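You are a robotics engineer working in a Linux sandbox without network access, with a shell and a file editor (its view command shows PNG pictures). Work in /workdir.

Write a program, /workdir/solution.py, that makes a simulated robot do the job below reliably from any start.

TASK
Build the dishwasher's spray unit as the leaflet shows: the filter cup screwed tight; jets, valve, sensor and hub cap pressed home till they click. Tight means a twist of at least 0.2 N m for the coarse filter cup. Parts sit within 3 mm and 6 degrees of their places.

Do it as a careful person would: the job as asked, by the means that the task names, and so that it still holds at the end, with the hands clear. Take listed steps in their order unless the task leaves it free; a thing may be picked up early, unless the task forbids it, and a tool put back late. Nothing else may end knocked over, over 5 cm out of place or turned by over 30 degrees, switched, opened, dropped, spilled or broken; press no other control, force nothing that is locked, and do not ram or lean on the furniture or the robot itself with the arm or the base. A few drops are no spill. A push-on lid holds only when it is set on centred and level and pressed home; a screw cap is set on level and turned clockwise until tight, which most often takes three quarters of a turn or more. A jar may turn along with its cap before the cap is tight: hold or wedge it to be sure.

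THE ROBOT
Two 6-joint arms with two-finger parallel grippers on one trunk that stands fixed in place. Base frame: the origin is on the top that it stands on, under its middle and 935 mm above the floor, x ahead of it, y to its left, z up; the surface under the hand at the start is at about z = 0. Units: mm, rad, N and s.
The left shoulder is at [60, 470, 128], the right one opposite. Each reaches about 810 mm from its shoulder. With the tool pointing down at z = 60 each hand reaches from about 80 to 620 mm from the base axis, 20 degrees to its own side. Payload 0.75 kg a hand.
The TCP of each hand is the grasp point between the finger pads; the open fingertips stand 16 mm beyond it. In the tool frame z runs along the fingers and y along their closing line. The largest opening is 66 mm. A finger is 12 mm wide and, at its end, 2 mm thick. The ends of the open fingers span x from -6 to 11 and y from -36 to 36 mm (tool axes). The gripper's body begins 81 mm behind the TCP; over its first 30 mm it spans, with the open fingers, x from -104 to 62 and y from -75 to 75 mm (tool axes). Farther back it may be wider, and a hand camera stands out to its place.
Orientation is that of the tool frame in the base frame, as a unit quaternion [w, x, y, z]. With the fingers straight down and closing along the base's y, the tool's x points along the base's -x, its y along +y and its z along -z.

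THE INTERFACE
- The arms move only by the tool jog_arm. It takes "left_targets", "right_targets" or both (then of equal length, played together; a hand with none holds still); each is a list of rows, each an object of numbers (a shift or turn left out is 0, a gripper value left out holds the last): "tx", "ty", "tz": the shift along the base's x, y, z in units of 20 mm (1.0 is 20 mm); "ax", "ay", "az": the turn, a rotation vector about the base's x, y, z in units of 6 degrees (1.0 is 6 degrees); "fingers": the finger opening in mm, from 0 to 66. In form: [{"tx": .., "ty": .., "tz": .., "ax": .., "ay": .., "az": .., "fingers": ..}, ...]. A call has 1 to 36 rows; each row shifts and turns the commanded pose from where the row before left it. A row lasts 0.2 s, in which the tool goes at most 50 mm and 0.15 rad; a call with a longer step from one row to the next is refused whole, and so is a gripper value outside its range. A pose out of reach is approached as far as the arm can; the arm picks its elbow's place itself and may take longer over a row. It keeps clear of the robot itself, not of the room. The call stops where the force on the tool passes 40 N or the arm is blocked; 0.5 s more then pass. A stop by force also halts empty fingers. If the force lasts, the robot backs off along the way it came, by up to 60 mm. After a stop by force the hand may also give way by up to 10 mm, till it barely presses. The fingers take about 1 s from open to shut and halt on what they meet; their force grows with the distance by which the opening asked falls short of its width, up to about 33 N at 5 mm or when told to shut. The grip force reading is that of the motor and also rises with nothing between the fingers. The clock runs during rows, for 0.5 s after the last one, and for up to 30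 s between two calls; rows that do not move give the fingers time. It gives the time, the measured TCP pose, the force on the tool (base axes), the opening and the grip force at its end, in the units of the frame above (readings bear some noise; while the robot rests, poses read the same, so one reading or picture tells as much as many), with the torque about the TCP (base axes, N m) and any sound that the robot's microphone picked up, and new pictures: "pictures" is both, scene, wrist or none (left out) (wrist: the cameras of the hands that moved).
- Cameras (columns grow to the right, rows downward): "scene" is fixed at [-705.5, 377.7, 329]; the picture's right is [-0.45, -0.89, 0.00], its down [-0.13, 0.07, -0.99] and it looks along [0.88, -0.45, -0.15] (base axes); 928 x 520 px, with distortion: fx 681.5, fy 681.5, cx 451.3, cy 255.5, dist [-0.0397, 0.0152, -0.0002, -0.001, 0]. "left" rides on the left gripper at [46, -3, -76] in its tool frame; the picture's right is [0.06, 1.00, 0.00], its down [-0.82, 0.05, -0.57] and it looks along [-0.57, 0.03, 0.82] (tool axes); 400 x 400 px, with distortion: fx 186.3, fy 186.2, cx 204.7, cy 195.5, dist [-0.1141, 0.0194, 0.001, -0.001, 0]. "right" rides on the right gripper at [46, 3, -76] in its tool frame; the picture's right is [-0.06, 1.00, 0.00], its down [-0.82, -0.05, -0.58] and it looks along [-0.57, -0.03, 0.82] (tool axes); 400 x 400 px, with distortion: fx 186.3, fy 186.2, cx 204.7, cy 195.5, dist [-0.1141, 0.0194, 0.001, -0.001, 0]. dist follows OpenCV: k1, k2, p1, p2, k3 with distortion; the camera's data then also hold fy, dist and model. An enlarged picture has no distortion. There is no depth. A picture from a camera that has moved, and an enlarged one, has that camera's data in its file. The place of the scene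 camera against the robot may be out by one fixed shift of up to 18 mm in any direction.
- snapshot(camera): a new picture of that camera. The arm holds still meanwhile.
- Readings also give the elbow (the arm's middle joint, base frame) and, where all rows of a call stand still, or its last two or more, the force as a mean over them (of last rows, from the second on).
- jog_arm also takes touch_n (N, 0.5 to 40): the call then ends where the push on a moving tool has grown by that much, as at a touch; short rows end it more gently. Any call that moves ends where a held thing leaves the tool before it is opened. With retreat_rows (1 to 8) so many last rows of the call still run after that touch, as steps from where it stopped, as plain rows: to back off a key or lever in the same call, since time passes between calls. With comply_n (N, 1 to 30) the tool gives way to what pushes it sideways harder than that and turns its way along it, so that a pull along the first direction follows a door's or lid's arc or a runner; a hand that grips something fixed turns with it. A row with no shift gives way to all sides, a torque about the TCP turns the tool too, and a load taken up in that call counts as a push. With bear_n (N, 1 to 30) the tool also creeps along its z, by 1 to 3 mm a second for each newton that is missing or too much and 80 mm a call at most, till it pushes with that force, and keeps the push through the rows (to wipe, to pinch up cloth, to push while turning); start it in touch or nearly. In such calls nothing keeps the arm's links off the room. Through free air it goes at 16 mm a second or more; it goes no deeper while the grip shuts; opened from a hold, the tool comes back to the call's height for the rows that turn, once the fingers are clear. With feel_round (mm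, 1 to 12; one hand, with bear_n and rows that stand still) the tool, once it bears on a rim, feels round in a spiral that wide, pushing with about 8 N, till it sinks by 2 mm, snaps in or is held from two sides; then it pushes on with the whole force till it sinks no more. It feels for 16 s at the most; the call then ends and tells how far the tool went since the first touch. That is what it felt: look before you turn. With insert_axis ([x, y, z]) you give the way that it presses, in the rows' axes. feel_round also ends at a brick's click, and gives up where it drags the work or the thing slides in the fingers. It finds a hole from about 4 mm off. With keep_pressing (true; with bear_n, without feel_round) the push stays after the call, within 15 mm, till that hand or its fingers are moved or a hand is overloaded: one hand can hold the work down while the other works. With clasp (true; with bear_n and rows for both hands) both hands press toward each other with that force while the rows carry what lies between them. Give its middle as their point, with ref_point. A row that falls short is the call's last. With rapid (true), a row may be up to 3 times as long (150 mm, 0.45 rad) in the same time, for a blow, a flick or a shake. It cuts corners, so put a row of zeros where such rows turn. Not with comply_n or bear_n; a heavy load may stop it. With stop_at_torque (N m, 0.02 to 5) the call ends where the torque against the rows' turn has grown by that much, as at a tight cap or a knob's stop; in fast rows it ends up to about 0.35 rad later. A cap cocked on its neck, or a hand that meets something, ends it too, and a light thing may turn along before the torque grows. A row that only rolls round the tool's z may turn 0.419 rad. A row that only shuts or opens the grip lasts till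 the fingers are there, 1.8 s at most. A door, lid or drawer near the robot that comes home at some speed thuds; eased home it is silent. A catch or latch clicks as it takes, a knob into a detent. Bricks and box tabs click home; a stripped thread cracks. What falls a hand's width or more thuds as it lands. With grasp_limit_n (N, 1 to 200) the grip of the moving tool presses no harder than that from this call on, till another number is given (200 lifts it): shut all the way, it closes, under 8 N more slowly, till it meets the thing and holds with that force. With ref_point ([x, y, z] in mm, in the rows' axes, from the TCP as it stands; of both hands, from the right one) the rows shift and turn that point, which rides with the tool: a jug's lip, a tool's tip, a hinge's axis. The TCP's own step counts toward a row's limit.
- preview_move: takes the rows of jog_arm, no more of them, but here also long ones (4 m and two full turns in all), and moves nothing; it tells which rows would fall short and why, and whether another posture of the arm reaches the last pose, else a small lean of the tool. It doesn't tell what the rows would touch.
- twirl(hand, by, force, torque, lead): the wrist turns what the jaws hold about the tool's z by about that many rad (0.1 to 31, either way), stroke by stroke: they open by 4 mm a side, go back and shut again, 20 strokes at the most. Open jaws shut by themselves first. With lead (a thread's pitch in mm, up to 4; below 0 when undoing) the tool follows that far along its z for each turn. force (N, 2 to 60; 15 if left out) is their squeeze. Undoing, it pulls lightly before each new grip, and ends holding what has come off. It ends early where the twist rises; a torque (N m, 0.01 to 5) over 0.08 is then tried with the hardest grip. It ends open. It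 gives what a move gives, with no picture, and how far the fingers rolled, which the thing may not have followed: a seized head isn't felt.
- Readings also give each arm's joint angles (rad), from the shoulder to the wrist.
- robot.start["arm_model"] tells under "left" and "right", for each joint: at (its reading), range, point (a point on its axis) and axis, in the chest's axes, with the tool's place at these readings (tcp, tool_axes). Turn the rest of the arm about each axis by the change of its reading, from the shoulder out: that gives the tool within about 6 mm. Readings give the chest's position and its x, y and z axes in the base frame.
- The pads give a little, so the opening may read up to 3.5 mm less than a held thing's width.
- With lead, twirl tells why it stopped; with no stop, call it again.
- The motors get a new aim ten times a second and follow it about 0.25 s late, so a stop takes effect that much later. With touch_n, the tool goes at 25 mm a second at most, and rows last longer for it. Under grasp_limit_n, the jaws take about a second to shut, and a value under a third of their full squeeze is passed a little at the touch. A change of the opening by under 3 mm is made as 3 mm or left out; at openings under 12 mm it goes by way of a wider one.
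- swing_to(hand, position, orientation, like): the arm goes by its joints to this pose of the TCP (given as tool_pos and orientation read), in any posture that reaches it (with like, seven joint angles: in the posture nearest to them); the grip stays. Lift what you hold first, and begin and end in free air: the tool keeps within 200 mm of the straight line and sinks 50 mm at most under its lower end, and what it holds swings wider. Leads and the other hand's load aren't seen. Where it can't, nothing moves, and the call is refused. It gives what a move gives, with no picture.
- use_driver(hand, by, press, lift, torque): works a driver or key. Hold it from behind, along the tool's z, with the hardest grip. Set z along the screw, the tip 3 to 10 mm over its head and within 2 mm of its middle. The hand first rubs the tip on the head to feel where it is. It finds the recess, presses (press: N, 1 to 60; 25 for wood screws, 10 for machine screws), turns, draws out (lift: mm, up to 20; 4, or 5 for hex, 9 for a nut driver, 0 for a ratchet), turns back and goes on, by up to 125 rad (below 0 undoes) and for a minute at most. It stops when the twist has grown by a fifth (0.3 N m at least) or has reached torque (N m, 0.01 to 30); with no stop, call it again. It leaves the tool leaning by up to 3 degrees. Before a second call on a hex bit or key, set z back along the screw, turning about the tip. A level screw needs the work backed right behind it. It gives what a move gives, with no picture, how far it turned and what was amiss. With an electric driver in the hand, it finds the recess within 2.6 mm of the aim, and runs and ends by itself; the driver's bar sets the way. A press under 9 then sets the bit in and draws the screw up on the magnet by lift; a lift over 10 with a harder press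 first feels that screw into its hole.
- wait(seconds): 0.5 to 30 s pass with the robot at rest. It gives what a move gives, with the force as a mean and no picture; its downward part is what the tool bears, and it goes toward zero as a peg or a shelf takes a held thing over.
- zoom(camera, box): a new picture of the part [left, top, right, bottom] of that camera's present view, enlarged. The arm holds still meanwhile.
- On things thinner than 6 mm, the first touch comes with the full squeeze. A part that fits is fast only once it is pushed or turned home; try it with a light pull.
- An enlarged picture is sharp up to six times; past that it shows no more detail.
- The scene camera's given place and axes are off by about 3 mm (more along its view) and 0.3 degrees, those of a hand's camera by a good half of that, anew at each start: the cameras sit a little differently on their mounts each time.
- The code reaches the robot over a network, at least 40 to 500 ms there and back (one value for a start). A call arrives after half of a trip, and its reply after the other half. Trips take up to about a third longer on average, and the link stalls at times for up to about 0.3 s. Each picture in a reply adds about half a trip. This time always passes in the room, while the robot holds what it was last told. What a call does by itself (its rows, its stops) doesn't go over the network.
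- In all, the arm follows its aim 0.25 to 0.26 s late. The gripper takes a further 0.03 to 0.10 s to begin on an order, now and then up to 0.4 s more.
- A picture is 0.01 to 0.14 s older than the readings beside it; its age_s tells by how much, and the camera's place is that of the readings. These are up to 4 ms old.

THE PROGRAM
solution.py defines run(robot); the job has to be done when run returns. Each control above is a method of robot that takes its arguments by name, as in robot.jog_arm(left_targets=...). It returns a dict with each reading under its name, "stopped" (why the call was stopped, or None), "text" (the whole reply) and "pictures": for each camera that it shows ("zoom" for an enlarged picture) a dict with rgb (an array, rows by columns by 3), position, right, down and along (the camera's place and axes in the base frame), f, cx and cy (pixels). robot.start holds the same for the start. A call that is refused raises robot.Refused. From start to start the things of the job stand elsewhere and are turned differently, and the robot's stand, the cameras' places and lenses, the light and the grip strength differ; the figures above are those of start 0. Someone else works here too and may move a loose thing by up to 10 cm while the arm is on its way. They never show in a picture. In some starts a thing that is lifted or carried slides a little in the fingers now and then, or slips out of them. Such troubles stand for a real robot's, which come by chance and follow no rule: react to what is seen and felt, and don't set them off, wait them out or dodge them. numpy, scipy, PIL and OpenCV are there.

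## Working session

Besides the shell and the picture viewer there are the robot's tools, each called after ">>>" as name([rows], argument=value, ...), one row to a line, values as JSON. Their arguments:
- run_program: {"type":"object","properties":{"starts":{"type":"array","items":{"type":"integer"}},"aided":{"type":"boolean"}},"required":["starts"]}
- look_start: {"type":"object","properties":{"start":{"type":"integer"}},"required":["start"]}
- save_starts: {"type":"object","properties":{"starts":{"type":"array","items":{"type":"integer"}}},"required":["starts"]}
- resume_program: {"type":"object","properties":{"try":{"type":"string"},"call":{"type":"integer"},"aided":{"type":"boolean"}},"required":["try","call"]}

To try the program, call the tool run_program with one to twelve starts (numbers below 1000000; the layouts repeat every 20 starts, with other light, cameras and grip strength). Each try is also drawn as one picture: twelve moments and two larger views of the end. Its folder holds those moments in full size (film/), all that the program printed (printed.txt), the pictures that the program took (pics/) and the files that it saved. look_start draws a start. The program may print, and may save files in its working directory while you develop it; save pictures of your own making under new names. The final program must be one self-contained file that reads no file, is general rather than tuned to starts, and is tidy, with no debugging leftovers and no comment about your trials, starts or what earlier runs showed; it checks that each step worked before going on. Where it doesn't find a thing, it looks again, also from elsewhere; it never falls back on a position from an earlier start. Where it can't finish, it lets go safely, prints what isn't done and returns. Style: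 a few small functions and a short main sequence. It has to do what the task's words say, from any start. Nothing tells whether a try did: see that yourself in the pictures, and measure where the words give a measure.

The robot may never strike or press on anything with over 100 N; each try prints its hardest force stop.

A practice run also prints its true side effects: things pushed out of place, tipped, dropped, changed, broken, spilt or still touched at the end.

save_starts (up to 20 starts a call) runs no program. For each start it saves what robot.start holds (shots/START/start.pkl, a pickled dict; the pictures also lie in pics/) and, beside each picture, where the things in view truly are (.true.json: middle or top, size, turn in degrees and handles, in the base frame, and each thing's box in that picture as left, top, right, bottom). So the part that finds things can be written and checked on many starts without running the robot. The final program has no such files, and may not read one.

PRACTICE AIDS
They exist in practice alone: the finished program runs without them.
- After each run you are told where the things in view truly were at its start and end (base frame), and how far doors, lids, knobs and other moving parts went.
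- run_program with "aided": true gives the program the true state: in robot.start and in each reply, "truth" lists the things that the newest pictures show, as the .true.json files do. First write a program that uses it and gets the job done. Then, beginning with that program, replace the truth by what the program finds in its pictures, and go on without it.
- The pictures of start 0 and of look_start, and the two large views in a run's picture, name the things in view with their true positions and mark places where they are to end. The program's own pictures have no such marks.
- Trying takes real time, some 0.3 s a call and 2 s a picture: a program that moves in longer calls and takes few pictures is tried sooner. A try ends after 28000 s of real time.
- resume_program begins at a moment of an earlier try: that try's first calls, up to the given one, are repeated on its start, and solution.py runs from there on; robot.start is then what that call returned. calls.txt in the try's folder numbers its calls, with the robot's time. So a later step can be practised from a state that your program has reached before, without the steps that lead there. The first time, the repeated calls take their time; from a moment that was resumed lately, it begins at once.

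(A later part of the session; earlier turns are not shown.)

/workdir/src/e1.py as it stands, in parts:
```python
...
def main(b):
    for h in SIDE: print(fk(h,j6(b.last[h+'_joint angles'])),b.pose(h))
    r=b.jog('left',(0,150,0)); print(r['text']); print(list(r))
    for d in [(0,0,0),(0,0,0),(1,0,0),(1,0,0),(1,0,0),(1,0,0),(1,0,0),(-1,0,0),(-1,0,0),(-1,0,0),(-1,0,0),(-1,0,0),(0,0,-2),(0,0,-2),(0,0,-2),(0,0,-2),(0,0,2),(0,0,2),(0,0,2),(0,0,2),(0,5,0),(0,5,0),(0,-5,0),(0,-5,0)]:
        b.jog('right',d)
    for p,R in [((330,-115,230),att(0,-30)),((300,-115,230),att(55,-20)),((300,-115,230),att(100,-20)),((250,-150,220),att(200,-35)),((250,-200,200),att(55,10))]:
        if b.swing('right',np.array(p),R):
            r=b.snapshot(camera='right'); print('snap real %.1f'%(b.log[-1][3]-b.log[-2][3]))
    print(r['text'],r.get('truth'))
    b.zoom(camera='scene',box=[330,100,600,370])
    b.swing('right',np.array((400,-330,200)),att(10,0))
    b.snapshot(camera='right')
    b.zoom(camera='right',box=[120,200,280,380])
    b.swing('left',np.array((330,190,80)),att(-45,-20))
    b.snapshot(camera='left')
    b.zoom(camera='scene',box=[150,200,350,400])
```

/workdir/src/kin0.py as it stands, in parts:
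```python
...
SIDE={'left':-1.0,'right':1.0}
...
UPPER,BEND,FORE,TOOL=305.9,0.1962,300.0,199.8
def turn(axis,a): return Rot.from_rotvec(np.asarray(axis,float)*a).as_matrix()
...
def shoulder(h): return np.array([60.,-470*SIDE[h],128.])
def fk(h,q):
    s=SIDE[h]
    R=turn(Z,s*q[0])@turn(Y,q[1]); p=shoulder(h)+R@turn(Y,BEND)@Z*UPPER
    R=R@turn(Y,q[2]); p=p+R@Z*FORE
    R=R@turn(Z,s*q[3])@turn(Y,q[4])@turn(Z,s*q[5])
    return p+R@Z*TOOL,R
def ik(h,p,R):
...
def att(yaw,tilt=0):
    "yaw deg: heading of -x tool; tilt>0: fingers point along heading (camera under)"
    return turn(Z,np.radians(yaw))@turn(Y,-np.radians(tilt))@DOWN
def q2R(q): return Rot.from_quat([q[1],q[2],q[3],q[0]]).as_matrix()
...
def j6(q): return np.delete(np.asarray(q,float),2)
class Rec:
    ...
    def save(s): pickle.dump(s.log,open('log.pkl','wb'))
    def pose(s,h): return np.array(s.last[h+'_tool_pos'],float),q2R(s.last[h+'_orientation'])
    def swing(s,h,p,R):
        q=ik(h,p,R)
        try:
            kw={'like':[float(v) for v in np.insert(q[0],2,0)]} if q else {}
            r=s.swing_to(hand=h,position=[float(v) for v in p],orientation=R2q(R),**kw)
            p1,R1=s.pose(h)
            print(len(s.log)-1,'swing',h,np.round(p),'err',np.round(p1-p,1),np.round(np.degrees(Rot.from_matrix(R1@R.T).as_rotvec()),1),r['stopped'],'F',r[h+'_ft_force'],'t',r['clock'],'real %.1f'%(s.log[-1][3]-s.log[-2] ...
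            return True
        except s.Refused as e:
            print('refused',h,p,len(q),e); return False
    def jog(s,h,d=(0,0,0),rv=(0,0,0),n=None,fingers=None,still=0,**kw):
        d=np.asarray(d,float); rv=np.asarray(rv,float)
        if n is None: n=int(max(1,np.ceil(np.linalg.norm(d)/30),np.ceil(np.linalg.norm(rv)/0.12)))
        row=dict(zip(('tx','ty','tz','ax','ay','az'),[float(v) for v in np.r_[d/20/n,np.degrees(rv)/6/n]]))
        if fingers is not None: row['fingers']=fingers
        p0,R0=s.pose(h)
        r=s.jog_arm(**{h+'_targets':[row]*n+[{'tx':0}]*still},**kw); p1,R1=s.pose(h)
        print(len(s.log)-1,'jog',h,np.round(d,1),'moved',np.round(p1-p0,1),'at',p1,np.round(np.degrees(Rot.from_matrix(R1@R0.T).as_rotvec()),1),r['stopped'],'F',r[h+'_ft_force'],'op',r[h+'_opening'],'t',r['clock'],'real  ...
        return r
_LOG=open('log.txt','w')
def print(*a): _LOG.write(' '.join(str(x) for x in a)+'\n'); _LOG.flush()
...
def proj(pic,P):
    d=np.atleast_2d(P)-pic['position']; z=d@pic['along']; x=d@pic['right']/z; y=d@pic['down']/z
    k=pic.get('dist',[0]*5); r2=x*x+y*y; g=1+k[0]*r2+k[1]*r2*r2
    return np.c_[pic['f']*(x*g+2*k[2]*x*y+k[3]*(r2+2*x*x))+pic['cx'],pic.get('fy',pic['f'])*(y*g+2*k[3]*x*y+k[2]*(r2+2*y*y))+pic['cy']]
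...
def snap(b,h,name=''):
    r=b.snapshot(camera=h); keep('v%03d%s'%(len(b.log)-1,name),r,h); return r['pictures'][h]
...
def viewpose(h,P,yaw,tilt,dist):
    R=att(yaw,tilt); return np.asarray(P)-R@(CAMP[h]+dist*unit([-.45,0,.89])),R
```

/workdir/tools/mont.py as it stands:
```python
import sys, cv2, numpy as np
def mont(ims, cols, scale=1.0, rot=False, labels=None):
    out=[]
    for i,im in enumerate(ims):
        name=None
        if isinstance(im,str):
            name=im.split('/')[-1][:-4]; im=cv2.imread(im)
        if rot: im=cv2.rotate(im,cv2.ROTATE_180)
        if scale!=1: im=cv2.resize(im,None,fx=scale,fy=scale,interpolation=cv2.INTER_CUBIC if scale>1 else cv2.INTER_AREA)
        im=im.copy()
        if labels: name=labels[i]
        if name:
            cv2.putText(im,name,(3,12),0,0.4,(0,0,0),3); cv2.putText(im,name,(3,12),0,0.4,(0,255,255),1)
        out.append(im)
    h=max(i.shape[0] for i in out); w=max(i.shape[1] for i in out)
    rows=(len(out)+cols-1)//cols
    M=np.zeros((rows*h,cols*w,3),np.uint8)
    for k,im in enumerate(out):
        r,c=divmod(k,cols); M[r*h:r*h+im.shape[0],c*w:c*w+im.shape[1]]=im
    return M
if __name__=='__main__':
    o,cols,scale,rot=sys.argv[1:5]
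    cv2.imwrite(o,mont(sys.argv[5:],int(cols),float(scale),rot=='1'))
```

View /workdir/tmp/a.png

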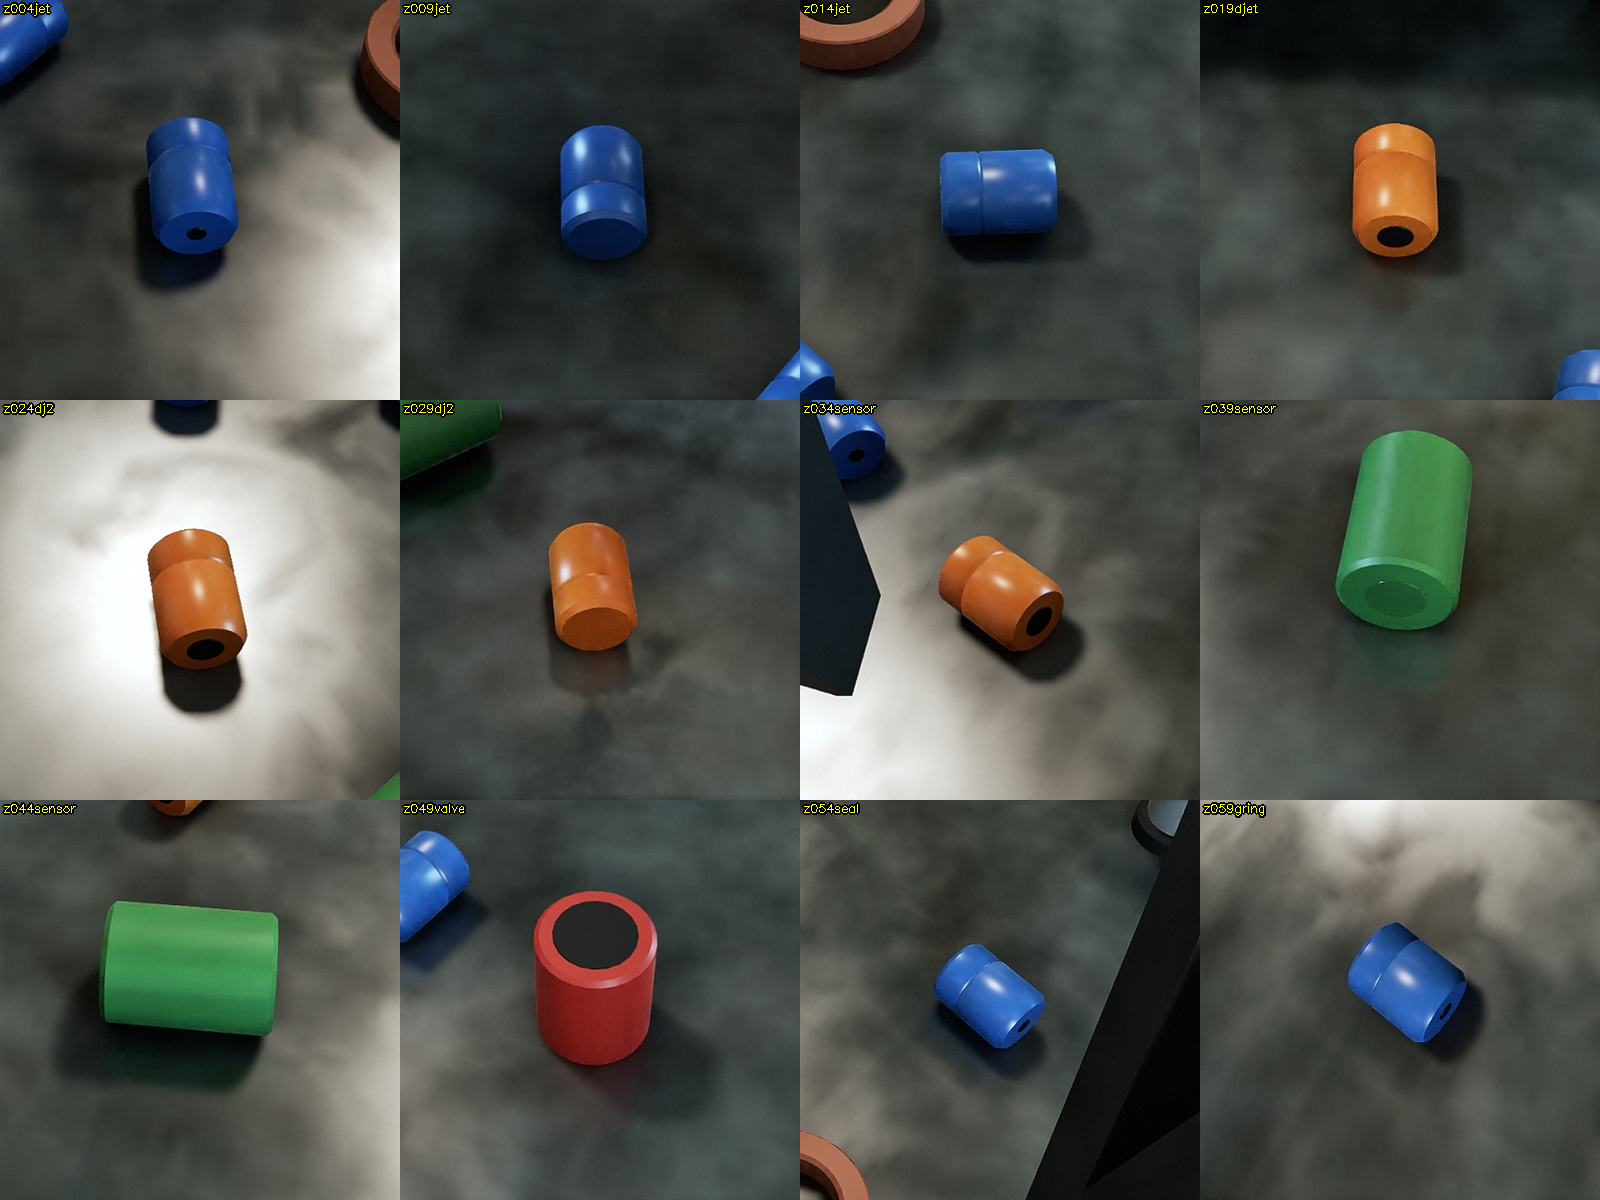

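View /workdir/tmp/b.png

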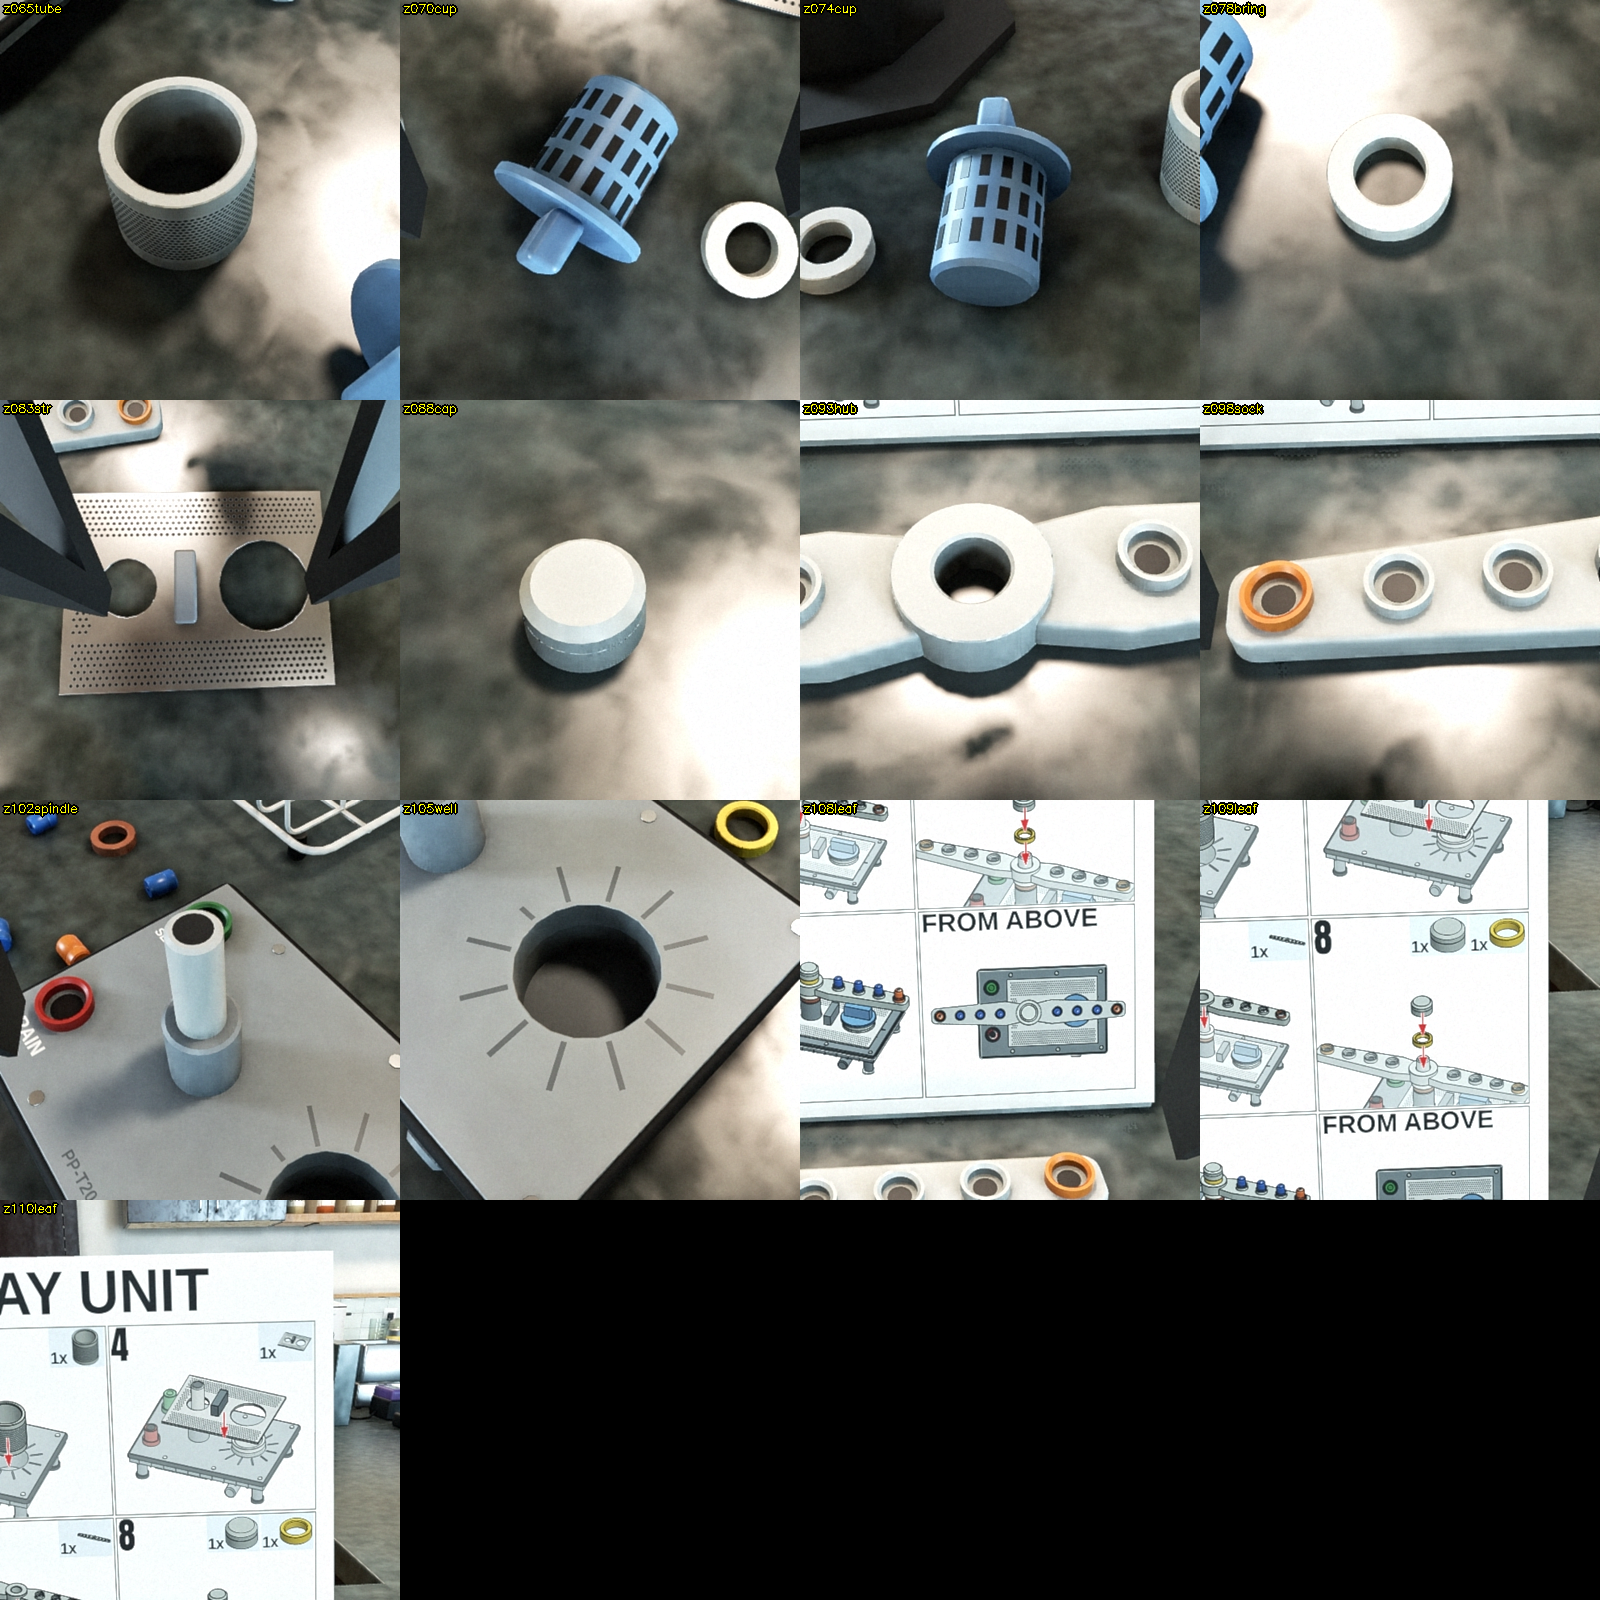

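```bash
cd /workdir; cat > src/e3.py <<'E'
def run(robot):
    b=Rec(robot)
    try: main(b)
    finally: b.save()
def views(b,h,C,n,rng):
    done=0
    while done<n:
        P=C+rng.uniform(-1,1,3)*[70,70,0]
        yaw=rng.uniform(-180,180); tilt=rng.uniform(-50,15)
        p,R=viewpose(h,P,yaw,tilt,rng.uniform(270,330))
        q=ik(h,p,R)
        if not q or p[2]<190 or np.abs(q[0][[3,5]]).max()>2.8 or q[0][2]<0.5 or q[0][4]>2.1 or p[0]<190 or p[0]>420 or (p-200*R[:,2])[0]<170 or abs(q[0][3])>1.3: continue
        if b.swing(h,p,R): snap(b,h,h); done+=1
def main(b):
    S=np.array([t for t in b.start['truth'] if 'sump' in t['name']][0]['centre']); S[2]=0
    rng=np.random.default_rng(1)
    b.swing('right',np.array([300,-470,250]),att(0))
    views(b,'left',S+[20,130,0],24,rng)
    b.swing('left',np.array([300,420,250]),att(0))
    views(b,'right',S+[20,70,0],24,rng)
    b.swing('right',np.array([470,-300,150]),att(0,30))
    for f in (66,50,36,20,14,0):
        b.jog('right',fingers=f,still=4); snap(b,'right','fing')
E
cat src/kin0.py src/e3.py > solution.py
```

```text
(no output)
```

>>> run_program(starts=[0,3,5], aided=true)

```text
start 0: the program ran to its end; ended at 143 s after 111 calls; force stops 0; side effects: none; picture: runs/005_start0/film.png
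truly, at the start (base frame, mm): dishwasher sump middle [299.0, -115.0, 67.0], turned -90.0 degrees; fine filter tube middle [248.0, -315.0, 23.0], turned -54.0 degrees; flat strainer middle [395.0, -461.0, 10.0], turned -94.0 degrees; hub seal middle [365.0, 116.0, 4.0], turned 113.0 degrees; bearing ring middle [234.0, -484.0, 5.0], turned -91.0 degrees; bare spray arm middle [502.0, -278.0, 9.0], turned -89.0 degrees; thrust ring middle [425.0, -157.0, 4.0], turned -156.0 degrees; drain check valve middle [221.0, 86.0, 12.0], turned -88.0 degrees; water sensor middle [265.0, 218.0, 10.0], turned 98.0 degrees; coarse filter cup middle [248.0, -417.0, 26.0], turned -49.0 degrees; wash jet middle [304.0, 330.0, 7.0], turned 71.0 degrees; wash jet middle [366.0, 53.0, 7.0], turned -7.0 degrees; drive jet middle [293.0, 36.0, 7.0], turned -87.0 degrees; wash jet middle [365.0, 199.0, 7.0], turned -37.0 degrees; wash jet middle [262.0, 76.0, 7.0], turned -105.0 degrees; wash jet middle [331.0, 164.0, 7.0], turned 7.0 degrees
truly, at the end (base frame, mm): dishwasher sump middle [299.0, -115.0, 67.0], turned -90.0 degrees; fine filter tube middle [248.0, -315.0, 23.0], turned -54.0 degrees; flat strainer middle [395.0, -461.0, 10.0], turned -94.0 degrees; hub seal middle [365.0, 116.0, 4.0], turned 113.0 degrees; bearing ring middle [234.0, -484.0, 5.0], turned -91.0 degrees; bare spray arm middle [502.0, -278.0, 9.0], turned -89.0 degrees; thrust ring middle [425.0, -157.0, 4.0], turned -156.0 degrees; drain check valve middle [221.0, 86.0, 12.0], turned -88.0 degrees; water sensor middle [265.0, 218.0, 10.0], turned 98.0 degrees; coarse filter cup middle [248.0, -417.0, 26.0], turned -49.0 degrees; wash jet middle [112.0, -98.0, 7.0], turned 74.0 degrees; wash jet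 middle [304.0, 330.0, 7.0], turned 71.0 degrees; wash jet middle [366.0, 53.0, 7.0], turned -7.0 degrees; drive jet middle [293.0, 36.0, 7.0], turned -87.0 degrees; wash jet middle [365.0, 199.0, 7.0], turned -37.0 degrees; wash jet middle [262.0, 76.0, 7.0], turned -105.0 degrees

start 3: the program ran to its end; ended at 130 s after 111 calls; force stops 0; side effects: none; picture: runs/005_start3/film.png
truly, at the start (base frame, mm): dishwasher sump middle [294.0, -103.0, 67.0], turned 127.0 degrees; fine filter tube middle [236.0, -299.0, 23.0], turned 176.0 degrees; flat strainer middle [389.0, -432.0, 10.0], turned -87.0 degrees; hub seal middle [252.0, 237.0, 4.0], turned 28.0 degrees; bearing ring middle [230.0, -397.0, 5.0], turned -81.0 degrees; bare spray arm middle [493.0, -230.0, 9.0], turned -91.0 degrees; thrust ring middle [311.0, -285.0, 4.0], turned -99.0 degrees; drain check valve middle [230.0, 63.0, 12.0], turned -95.0 degrees; water sensor middle [303.0, 141.0, 10.0], turned 40.0 degrees; coarse filter cup middle [417.0, -307.0, 26.0], turned -81.0 degrees; wash jet middle [454.0, -33.0, 7.0], turned -9.0 degrees; wash jet middle [351.0, 157.0, 7.0], turned 60.0 degrees; wash jet middle [275.0, 314.0, 7.0], turned 7.0 degrees; drive jet middle [254.0, 115.0, 7.0], turned -118.0 degrees; wash jet middle [399.0, 61.0, 7.0], turned -83.0 degrees; wash jet middle [307.0, 183.0, 7.0], turned 0.0 degrees
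truly, at the end (base frame, mm): dishwasher sump middle [294.0, -103.0, 67.0], turned 127.0 degrees; fine filter tube middle [236.0, -299.0, 23.0], turned 176.0 degrees; flat strainer middle [389.0, -432.0, 10.0], turned -87.0 degrees; hub seal middle [252.0, 237.0, 4.0], turned 28.0 degrees; bearing ring middle [230.0, -397.0, 5.0], turned -81.0 degrees; bare spray arm middle [493.0, -230.0, 9.0], turned -91.0 degrees; thrust ring middle [311.0, -285.0, 4.0], turned -99.0 degrees; drain check valve middle [230.0, 63.0, 12.0], turned -95.0 degrees; water sensor middle [303.0, 141.0, 10.0], turned 40.0 degrees; coarse filter cup middle [417.0, -307.0, 26.0], turned -81.0 degrees; wash jet middle [454.0, -33.0, 7.0], turned -9.0 degrees; wash jet middle [351.0, 157.0, 7.0], turned 60.0 degrees; wash jet middle [275.0, 314.0, 7.0], turned 7.0 degrees; drive jet middle [254.0, 115.0, 7.0], turned -118.0 degrees; wash jet middle [399.0, 61.0, 7.0], turned -83.0 degrees; wash jet middle [307.0, 183.0, 7.0], turned 0.0 degrees

start 5: the program ran to its end; ended at 137 s after 111 calls; force stops 0; side effects: none; picture: runs/005_start5/film.png
truly, at the start (base frame, mm): dishwasher sump middle [289.0, -125.0, 67.0], turned -17.0 degrees; fine filter tube middle [277.0, -278.0, 23.0], turned -89.0 degrees; flat strainer middle [389.0, -432.0, 10.0], turned -87.0 degrees; hub seal middle [376.0, 69.0, 4.0], turned -6.0 degrees; bearing ring middle [233.0, -474.0, 5.0], turned -93.0 degrees; bare spray arm middle [495.0, -239.0, 9.0], turned -92.0 degrees; thrust ring middle [411.0, -287.0, 4.0], turned 108.0 degrees; drain check valve middle [229.0, 42.0, 12.0], turned -88.0 degrees; water sensor middle [283.0, 35.0, 10.0], turned 134.0 degrees; coarse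 filter cup middle [287.0, -383.0, 26.0], turned 15.0 degrees; wash jet middle [413.0, 13.0, 7.0], turned 112.0 degrees; wash jet middle [354.0, 142.0, 7.0], turned -108.0 degrees; wash jet middle [287.0, 186.0, 7.0], turned 77.0 degrees; drive jet middle [334.0, 325.0, 7.0], turned -169.0 degrees; wash jet middle [346.0, 228.0, 7.0], turned 124.0 degrees; wash jet middle [347.0, 188.0, 7.0], turned 119.0 degrees
truly, at the end (base frame, mm): dishwasher sump middle [289.0, -125.0, 67.0], turned -17.0 degrees; fine filter tube middle [277.0, -278.0, 23.0], turned -89.0 degrees; flat strainer middle [389.0, -432.0, 10.0], turned -87.0 degrees; hub seal middle [376.0, 69.0, 4.0], turned -6.0 degrees; bearing ring middle [233.0, -474.0, 5.0], turned -93.0 degrees; bare spray arm middle [495.0, -239.0, 9.0], turned -92.0 degrees; drain check valve middle [229.0, 42.0, 12.0], turned -88.0 degrees; water sensor middle [283.0, 35.0, 10.0], turned 134.0 degrees; coarse filter cup middle [287.0, -383.0, 26.0], turned 15.0 degrees; wash jet middle [413.0, 13.0, 7.0], turned 112.0 degrees; wash jet middle [354.0, 142.0, 7.0], turned -108.0 degrees; wash jet middle [287.0, 186.0, 7.0], turned 77.0 degrees; drive jet middle [334.0, 325.0, 7.0], turned -169.0 degrees; wash jet middle [346.0, 228.0, 7.0], turned 124.0 degrees; wash jet middle [347.0, 188.0, 7.0], turned 119.0 degrees; wash jet middle [305.0, 255.0, 7.0], turned 150.0 degrees
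```

```bash
cd /workdir; grep -i refus runs/005*/log.txt; python3 tools/mont.py tmp/a.png 3 1 0 runs/005_start0/*fing.png; tail -6 runs/005_start0/log.txt; cat shots/{1,2,3,6}/pics/000_right.json
```

```text
100 jog right [0. 0. 0.] moved [-0.2 -0.3 -0.2] at [ 468.4 -297.9  137.9] [0. 0. 0.] None F [4.4, 2.6, -0.2] op 66.0 t 132.1 real 0.9 
102 jog right [0. 0. 0.] moved [ 0.5 -1.6  0.2] at [ 468.9 -299.5  138.1] [-0.7 -0.2  0.3] None F [3.6, 2.8, -0.3] op 49.9 t 134.1 real 1.0 
104 jog right [0. 0. 0.] moved [-0.4 -0.1  0.2] at [ 468.5 -299.6  138.3] [ 0.1 -0.1  0. ] None F [4.1, 2.7, -0.5] op 36.0 t 136.3 real 0.9 
106 jog right [0. 0. 0.] moved [-1.1  0.7 -0.8] at [ 467.4 -298.9  137.5] [ 0.4  0.5 -0.1] None F [1.3, 1.2, -0.6] op 20.1 t 138.4 real 1.0 
108 jog right [0. 0. 0.] moved [ 0.8 -1.3  0.5] at [ 468.2 -300.2  138. ] [-0.4 -0.4  0.4] None F [1.7, 1.1, 0.1] op 13.9 t 140.5 real 1.0 
110 jog right [0. 0. 0.] moved [ 0.  -0.3  0.1] at [ 468.2 -300.5  138.1] [ 0.1 -0.1 -0.3] None F [3.3, 0.9, -0.1] op 0.0 t 142.5 real 1.0 
{"position": [284.2, -119.9, 312.8], "right": [0.0509, 0.9985, -0.017], "down": [0.8252, -0.0325, 0.5638], "along": [0.5625, -0.0427, -0.8257], "f": 186.3, "cx": 204.7, "cy": 195.5, "fy": 186.2, "dist": [-0.1141, 0.0194, 0.001, -0.001, 0], "model": "radial", "age_s": 0.132}{"position": [311.0, -212.9, 314.0], "right": [0.055, 0.9984, -0.0143], "down": [0.8258, -0.0375, 0.5627], "along": [0.5613, -0.0428, -0.8265], "f": 186.3, "cx": 204.7, "cy": 195.5, "fy": 186.2, "dist": [-0.1141, 0.0194, 0.001, -0.001, 0], "model": "radial", "age_s": 0.077}{"position": [280.9, -127.8, 338.2], "right": [0.0524, 0.9985, -0.0179], "down": [0.8251, -0.0332, 0.564], "along": [0.5626, -0.0444, -0.8256], "f": 186.3, "cx": 204.7, "cy": 195.5, "fy": 186.2, "dist": [-0.1141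, 0.0194, 0.001, -0.001, 0], "model": "radial", "age_s": 0.03}{"position": [261.3, -280.6, 353.8], "right": [0.0554, 0.9984, -0.0141], "down": [0.826, -0.0379, 0.5624], "along": [0.5609, -0.0428, -0.8267], "f": 186.3, "cx": 204.7, "cy": 195.5, "fy": 186.2, "dist": [-0.1141, 0.0194, 0.001, -0.001, 0], "model": "radial", "age_s": 0.033}
```

View /workdir/tmp/a.png

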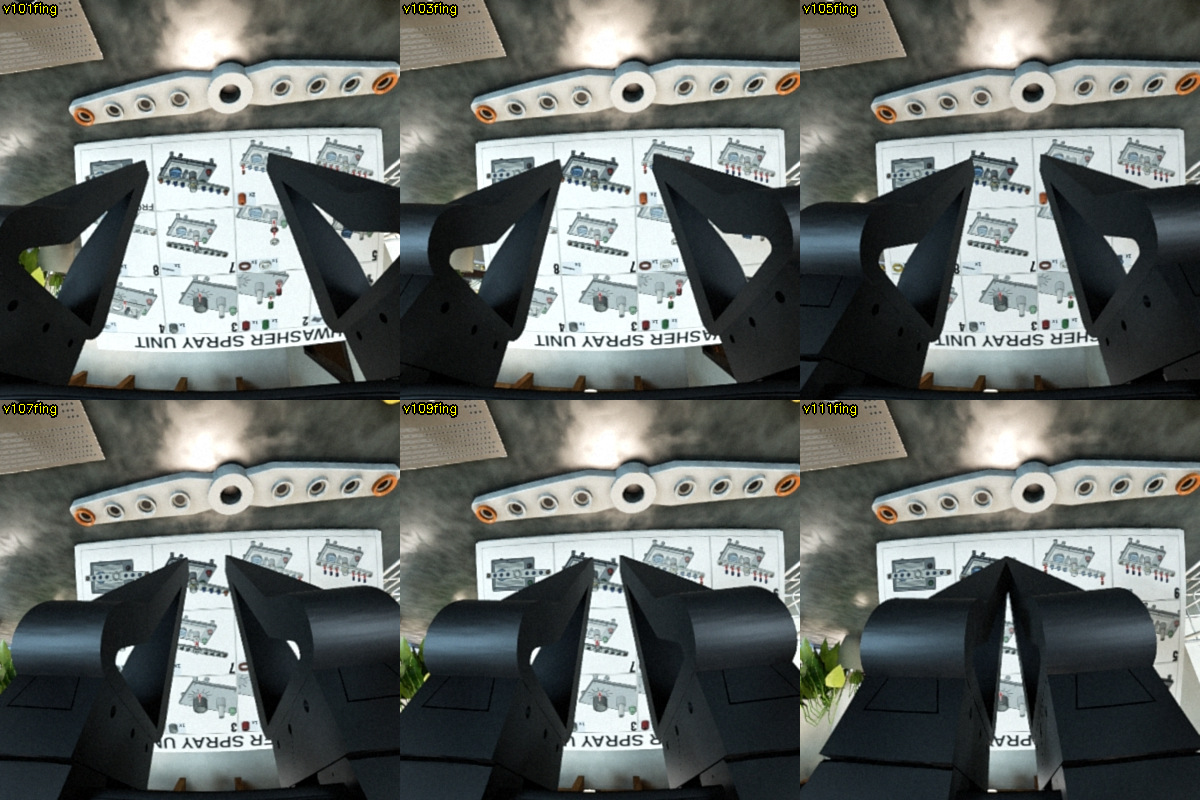

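```bash
cd /workdir; cat > tools/off.py <<'E'
import os,sys,glob,pickle,builtins
os.makedirs('/workdir/tmp',exist_ok=True)
_s=open('/workdir/src/kin0.py').read().replace("open('log.txt','w')","sys.stdout")
exec(_s)
from scipy.optimize import least_squares
np.set_printoptions(precision=2,suppress=True,linewidth=200)
def load(d):
    log=pickle.load(open(d+'/log.pkl','rb')); last={}; V=[]; T={}
    for i,(n,kw,r,t) in enumerate(log):
        last.update(r)
        for th in r.get('truth',[]): T[(th['name'],tuple(th['centre']))]=th
        f=glob.glob(d+'/[vz]%03d*.png'%i)
        if f:
            h=kw['camera']; p=dict(list(r['pictures'].values())[0]); p['rgb']=cv2.imread(f[0])[...,::-1].copy(); p['h']=h; p['file']=f[0]
            if h!='scene':
                p['q']=j6(last[h+'_joint angles']); p['tp']=np.array(last[h+'_tool_pos']); p['tR']=q2R(last[h+'_orientation']); p['op']=last[h+'_opening']; p['F']=last[h+'_ft_force']
            V.append(p)
    return V,list(T.values()),log
E
cat > tools/cal1.py <<'E'
exec(open('/workdir/tools/off.py').read())
def blobs(rgb):
    hsv=cv2.cvtColor(rgb,cv2.COLOR_RGB2HSV).astype(float); H,S,Vv=hsv[...,0]*2,hsv[...,1]/255,hsv[...,2]
    out=[]
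    for nm,m in (('wash jet',(H>200)&(H<245)&(S>.5)),('drive jet',(H>14)&(H<36)&(S>.55)),('water sensor',(H>100)&(H<160)&(S>.35)),('drain check valve',((H<8)|(H>340))&(S>.55)),('thrust ring',(H>42)&(H<66)&(S>.45))):
        m=(m&(Vv>35)).astype(np.uint8)
        cs,_=cv2.findContours(m,cv2.RETR_EXTERNAL,cv2.CHAIN_APPROX_NONE)
        for c in cs:
            M=cv2.moments(cv2.convexHull(c))
            if 25<M['m00']<700: out.append((nm,np.array([M['m10'],M['m01']])/M['m00'],M['m00']))
    return out
def mv(p,x):
    R=Rot.from_rotvec(x[3:]).as_matrix(); o=dict(p); c=p['tp']
    o['position']=c+x[:3]+R@(p['position']-c)
    for k in ('right','down','along'): o[k]=R@p[k]
    return o
ALL={}
for st in (0,3,5):
    V,T,log=load('runs/005_start%d'%st)
    for p in V[:48]:
        B=blobs(p['rgb']); L=[t for t in T if t['name'] in set(b[0] for b in B)]
        P=np.array([t['centre'] for t in L]); U=np.array([b[1] for b in B]); same=np.array([[t['name']==b[0] for b in B] for t in L])
        best=None
        for a in np.radians(np.arange(-6,6.1,1.5)):
          for b_ in np.radians(np.arange(-6,6.1,1.5)):
            for c in np.radians([-4,0,4]):
                x=np.r_[0,0,0,a*p['right']+b_*p['down']+c*p['along']]; x[:3]=np.cross(x[3:],p['tp']-p['position'])
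                d=np.linalg.norm(proj(mv(p,x),P)[:,None]-U,axis=2)+1e3*~same; s=np.exp(-d.min(1)**2/50).sum()
                if best is None or s>best[0]: best=(s,x)
        x=best[1]
        for th in (12,6,3,1.5):
            d=np.linalg.norm(proj(mv(p,x),P)[:,None]-U,axis=2)+1e3*~same; ok=d.min(1)<th; u=U[d.argmin(1)][ok]
            x=least_squares(lambda x:np.r_[(proj(mv(p,x),P[ok])-u).ravel(),x[:3]/50,x[3:]*3],x,loss='soft_l1').x
        p['P']=P[ok]; p['U']=u; p['x']=x
        if st==0: print(st,p['h'][0],ok.sum(),p['q'],x[:3],np.degrees(x[3:]),'%.2f'%np.std(proj(mv(p,x),P[ok])-u))
    ALL[st]=V[:48]
pickle.dump(ALL,open('tmp/cal1.pkl','wb'))
E
python3 tools/cal1.py
```

```text
0 l 7 [ 1.17  0.13  1.6  -0.42  1.11 -2.15] [ 5.98 -1.87 -0.89] [ 1.85 -1.03  1.45] 0.46
0 l 10 [ 1.09  0.54  0.84 -0.15  1.77 -1.7 ] [ 2.47 -0.21 -3.86] [ 2.29 -1.55  2.67] 0.35
0 l 9 [ 0.98 -0.17  1.94  0.31  0.8   2.62] [ 1.78  1.11 -9.56] [2.34 0.23 0.89] 0.22
0 l 5 [ 1.28  0.68  0.76 -0.55  1.57 -1.85] [ 1.91  0.76 -3.13] [ 0.41 -2.3   2.46] 0.22
0 l 9 [1.18 0.62 0.82 0.07 1.63 2.59] [-0.75  4.35 -4.88] [ 1.92 -3.45  2.39] 0.46
0 l 8 [1.07 0.21 1.45 0.03 1.65 0.19] [ 3.91 -0.6  -5.48] [ 2.9  -2.68  1.96] 0.28
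0 l 9 [ 1.27  0.3   1.3  -0.01  1.54  0.56] [ 7.22 -2.31 -5.08] [ 2.57 -1.94  2.06] 0.37
0 l 7 [0.9  0.54 1.04 0.57 1.61 1.53] [  4.75  -1.28 -11.35] [4.94 0.15 1.07] 0.45
0 l 5 [ 1.12  0.34  1.29 -0.15  1.31 -2.54] [12.   -5.06 -6.61] [4.29 1.31 2.61] 0.45
0 l 10 [0.98 0.44 1.06 0.42 1.55 1.82] [  4.86   0.26 -10.  ] [ 3.87 -0.51  1.73] 0.29
0 l 7 [ 1.17  0.42  1.19 -0.37  1.38 -2.  ] [ 4.12 -0.91 -3.44] [ 1.77 -1.51  1.95] 0.23
0 l 7 [ 0.82  0.12  1.59  0.1   1.29 -0.56] [ 7.67  0.43 -3.47] [2.55 1.02 1.61] 0.60
0 l 9 [0.84 0.39 1.21 0.45 1.29 2.08] [  1.73   0.64 -10.75] [3.52 0.13 1.27] 0.30
0 l 9 [0.94 0.   1.77 0.34 0.98 2.42] [ 2.13  2.06 -8.71] [ 2.7  -0.05  1.16] 0.30
0 l 8 [ 0.85  0.35  1.25 -0.05  1.58 -1.27] [ 7.26 -4.77 -1.36] [4.28 0.05 1.56] 0.53
0 l 7 [ 0.94  0.48  0.94 -0.08  1.88 -0.53] [ 3.42 -1.1  -2.91] [ 2.75 -1.74  2.58] 0.36
0 l 7 [ 1.07  0.6   0.85 -0.44  1.76 -1.52] [ 2.4  -2.23 -2.77] [ 1.99 -2.18  2.44] 0.32
0 l 7 [ 1.2   0.64  0.74 -0.52  1.63 -1.88] [ 1.97 -1.81 -4.38] [ 1.21 -1.79  2.44] 0.36
0 l 8 [ 1.31  0.46  1.15 -0.67  1.51 -1.65] [ 3.27 -2.54 -2.05] [ 0.7  -2.26  1.9 ] 0.29
0 l 7 [ 1.1   0.46  1.07 -0.01  1.74 -0.04] [ 4.02 -1.97 -5.6 ] [ 2.82 -2.34  2.4 ] 0.21
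0 l 8 [1.16 0.54 0.91 0.14 1.86 0.78] [ 3.5   0.03 -5.69] [ 2.74 -2.82  2.32] 0.38
0 l 9 [0.89 0.29 1.41 0.46 1.41 1.66] [ 1.65  2.74 -8.08] [ 3.42 -0.92  1.18] 0.34
0 l 8 [1.11 0.47 0.96 0.16 1.88 0.81] [ 2.65 -0.87 -6.25] [ 3.12 -2.76  2.2 ] 0.28
0 l 8 [ 0.74  0.39  1.17  0.06  1.6  -1.38] [ 2.86 -2.64 -0.12] [ 3.91 -0.69  1.57] 0.53
0 r 8 [0.77 0.23 1.41 0.54 1.5  1.6 ] [ 1.51 -5.34 -1.44] [-0.86  1.95 -1.71] 0.31
0 r 5 [1.13 0.35 1.18 0.15 1.75 0.89] [13.5  -2.41  3.96] [-2.28  2.61 -2.25] 0.42
0 r 6 [ 1.09  0.63  0.81 -0.32  1.53 -2.12] [ 5.65 -5.79 -0.81] [ 0.5   1.16 -2.74] 0.22
0 r 9 [ 1.07  0.19  1.39 -0.04  1.64 -0.56] [  5.94 -11.28  -5.24] [ 0.71  1.56 -2.78] 0.55
0 r 8 [ 1.29  0.41  1.3  -0.62  1.19 -1.9 ] [ 7.01 -6.32 -1.98] [ 0.89  1.21 -2.61] 0.39
0 r 5 [ 0.9  -0.14  1.86  0.4   1.04  2.31] [  1.21 -14.98 -12.78] [ 2.52  1.92 -1.69] 0.23
0 r 8 [1.19 0.61 0.68 0.17 1.73 2.29] [ 1.67 -8.09 -1.28] [-0.62  0.3  -2.14] 0.38
0 r 8 [ 0.84  0.41  1.14 -0.16  1.69 -1.21] [ 8.04 -5.43 -0.35] [-0.43  2.23 -2.59] 0.43
0 r 5 [ 0.97  0.36  1.2  -0.17  1.52 -2.08] [ 3.52 -6.99 -2.34] [ 0.4   0.74 -2.61] 0.17
0 r 6 [ 0.66 -0.07  1.79  0.55  1.1   2.04] [ -0.02 -10.04  -5.42] [ 1.33  2.51 -1.8 ] 0.33
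0 r 7 [ 0.82 -0.07  1.92  0.58  0.74  2.23] [ 5.12 -4.61 -1.05] [ 0.04  3.68 -1.37] 0.27
0 r 5 [ 1.26  0.55  1.02 -0.6   1.64 -1.53] [ 5.31 -7.08  0.37] [ 1.15  0.21 -2.49] 0.11
0 r 8 [0.84 0.67 0.72 0.39 1.68 1.8 ] [ 2.18 -6.05  0.3 ] [-0.8   1.61 -2.03] 0.41
0 r 7 [0.75 0.39 1.32 0.59 1.69 1.23] [ 7.94 -5.74 -5.6 ] [-0.62  3.4  -1.16] 0.48
0 r 7 [ 1.14  0.55  0.96 -0.25  1.45 -2.25] [ 5.07 -6.43 -0.98] [ 0.39  1.18 -2.71] 0.23
0 r 8 [ 0.95  0.68  0.62 -0.06  1.95 -0.57] [ 3.55 -6.05  1.22] [-0.37  0.51 -2.3 ] 0.45
0 r 7 [ 1.21  0.48  1.1  -0.58  1.39 -1.87] [ 5.28 -6.2  -1.4 ] [ 0.96  0.69 -2.64] 0.31
0 r 6 [ 1.02  0.22  1.4  -0.13  1.62 -1.05] [ 8.15 -7.58  3.03] [-0.64  1.5  -2.28] 0.26
0 r 6 [ 1.02  0.31  1.29 -0.11  1.63 -1.04] [12.59 -7.87 21.37] [-2.93  2.09 -2.37] 0.63
0 r 2 [0.92 0.45 1.07 0.1  1.88 0.41] [ 2.83 -3.    2.76] [-1.53  0.24 -1.95] 0.00
0 r 4 [1.15 0.44 1.05 0.1  1.73 1.25] [ 3.94 -4.32  0.89] [-1.67  0.68 -2.31] 0.28
0 r 4 [0.87 0.4  1.13 0.16 1.79 0.82] [ 1.87 -3.51  2.52] [-1.61  0.52 -2.09] 0.23
0 r 8 [ 0.84  0.48  0.91 -0.18  1.8  -1.43] [ 9.63 -4.3   0.1 ] [-0.49  2.42 -2.65] 0.30
0 r 8 [1.01 0.53 0.88 0.14 1.47 2.66] [ 5.01 -6.5  -0.5 ] [-0.37  2.12 -2.42] 0.26
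```

```bash
cd /workdir; cat > tools/cal2.py <<'E'
exec(open('/workdir/tools/off.py').read())
ALL=pickle.load(open('tmp/cal1.pkl','rb'))
def grav(h,q):
    # potential gradient with rough masses
    def U(q):
        s=SIDE[h]; R=turn(Z,s*q[0])@turn(Y,q[1]); e=R@turn(Y,BEND)@Z*UPPER; R=R@turn(Y,q[2]); w=e+R@Z*FORE
        R=R@turn(Z,s*q[3])@turn(Y,q[4])@turn(Z,s*q[5])
        return 9.81e-3*(0.8*0.68*e[2]+0.75*(e[2]*.45+w[2]*.55)+0.75*(w[2]+(R@[-12,0,80])[2]))
    return -np.array([(U(q+1e-4*e)-U(q-1e-4*e))/2e-4 for e in np.eye(6)])
def cam(p,x):
    h=p['h']; dq=x[:6]+x[6:12]*p['g']+x[24:30]*np.tanh(p['g']/0.02)+x[30:36]*p['q']
    p0,R0=fk(h,p['q']); p1,R1=fk(h,p['q']+dq)
    B=Rot.from_rotvec(x[21:24]).as_matrix(); p1=shoulder(h)+B@(p1-shoulder(h))+x[18:21]; R1=B@R1
    D=R1@R0.T; o=dict(p); o['position']=p1+D@(p['position']-p0)+R1@x[12:15]
    D=Rot.from_rotvec(R1@x[15:18]).as_matrix()@D
    for k in ('right','down','along'): o[k]=D@p[k]
    return o
d=np.radians(1)
if __name__=='__main__':
  for name,sig in (('off',np.r_[[2*d]*6,[1e-6]*6,[1.5]*3,[.2*d]*3,[1e-3]*3,[1e-6]*3,[1e-6]*12]),
                 ('off+g',np.r_[[2*d]*6,d*np.array([1e-4,.3,.5,3,3,3]),[1.5]*3,[.2*d]*3,[1e-3]*3,[1e-6]*3,[1e-6]*12]),
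                 ('off+g+play',np.r_[[2*d]*6,d*np.array([1e-4,.3,.5,3,3,3]),[1.5]*3,[.2*d]*3,[1e-3]*3,[1e-6]*3,[1e-6]*3,[d]*3,[1e-6]*6])):
    print(name)
    for st,V in ALL.items():
        for h in SIDE:
            W=[p for p in V if p['h']==h and len(p['P'])>=5]
            for p in W: p['g']=grav(h,p['q'])
            f=lambda z:np.concatenate([(proj(cam(p,z*sig),p['P'])-p['U']).ravel() for p in W])
            z=least_squares(lambda z:np.r_[f(z)/.5,z],np.zeros(36),loss='soft_l1',f_scale=2).x; x=z*sig; r=f(z)
            print(st,h[0],len(W),'mad %.2f'%(1.48*np.median(abs(r))),x[:6]/d,x[7:12]/d,x[12:15],x[27:30]/d)
E
python3 tools/cal2.py
```

```text
off
0 l 24 mad 0.63 [ 0.61  0.79 -0.62 -2.66  0.98  2.62] [-0.  0. -0.  0. -0.] [-2.19  0.23  1.46] [-0.  0. -0.]
0 r 21 mad 0.54 [-0.66 -0.44  0.36  0.24  0.79  2.  ] [-0.  0. -0.  0.  0.] [ 0.41 -0.72  1.88] [0. 0. 0.]
3 l 20 mad 0.48 [-0.01  0.54 -0.47 -0.09  0.66  2.3 ] [ 0.  0. -0.  0. -0.] [-0.68  1.62  1.23] [-0.  0. -0.]
3 r 21 mad 0.48 [-0.91 -0.22  0.01  2.26  0.64 -3.04] [ 0. -0.  0. -0.  0.] [-3.11 -0.77 -0.73] [ 0. -0. -0.]
5 l 23 mad 0.47 [-0.55  0.04  0.02  0.44  0.49 -0.85] [-0.  0. -0.  0. -0.] [-1.45  1.82 -0.75] [-0. -0. -0.]
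5 r 17 mad 0.61 [ 0.77 -0.32 -0.4  -2.87  1.22 -0.04] [-0.  0.  0.  0.  0.] [-2.49 -0.21  3.68] [0. 0. 0.]
off+g
0 l 24 mad 0.49 [ 0.57  2.04 -3.51 -2.63  1.03  2.63] [-0.08  0.75 -1.54 -1.4  -1.18] [-1.13 -0.18 -2.35] [-0.  0. -0.]
0 r 21 mad 0.53 [-0.71  0.11  0.62  0.3   0.92  1.97] [-0.05 -0.14 -0.08  0.14 -0.22] [ 0.2  -0.31  1.54] [ 0. -0. -0.]
3 l 20 mad 0.44 [-0.04  0.77 -2.21 -0.06  0.67  2.3 ] [ 0.02  0.47 -0.95 -0.7  -0.41] [-0.22  1.59 -0.96] [-0.  0. -0.]
3 r 21 mad 0.46 [-0.94 -0.98  1.91  2.29  0.46 -3.1 ] [ 0.04 -0.43  0.69  0.42  0.63] [-2.91 -0.9   1.22] [-0.  0.  0.]
5 l 23 mad 0.42 [-0.6   0.72  1.26  0.52  0.43 -0.81] [-0.03 -0.4  -1.01 -0.15  0.04] [-0.74  1.22 -3.76] [-0. -0. -0.]
5 r 17 mad 0.42 [ 0.6   0.05 -0.41 -2.69  1.43 -0.2 ] [-0.05 -0.08  0.87  1.54  1.23] [-3.    0.08  4.71] [0. 0. 0.]
off+g+play
0 l 24 mad 0.47 [ 0.58  2.14 -3.74 -2.64  1.08  2.64] [-0.09  0.8  -1.14 -1.49 -0.11] [-1.19 -0.16 -2.24] [-0.06  0.01 -0.62]
0 r 21 mad 0.54 [-0.7   0.1   0.56  0.3   0.92  1.97] [-0.05 -0.12 -0.24  0.21 -0.02] [ 0.36 -0.38  1.54] [ 0.04 -0.   -0.13]
3 l 20 mad 0.44 [-0.04  0.83 -2.14 -0.07  0.69  2.3 ] [ 0.01  0.44 -0.78 -0.84 -0.06] [-0.25  1.65 -1.02] [-0.03  0.02 -0.32]
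3 r 21 mad 0.45 [-0.93 -1.06  2.02  2.27  0.42 -3.07] [ 0.05 -0.45  0.69  0.24  0.07] [-3.07 -0.77  1.24] [-0.01  0.02  0.38]
5 l 23 mad 0.41 [-0.6   0.65  1.04  0.52  0.43 -0.82] [-0.02 -0.34 -0.97  0.18 -0.01] [-0.73  1.23 -3.7 ] [-0.01 -0.04 -0.05]
5 r 17 mad 0.40 [ 0.61 -0.06  0.18 -2.7   1.35 -0.2 ] [-0.04 -0.22  0.65  1.6   0.12] [-3.15  0.07  4.57] [0.02 0.01 0.73]
```

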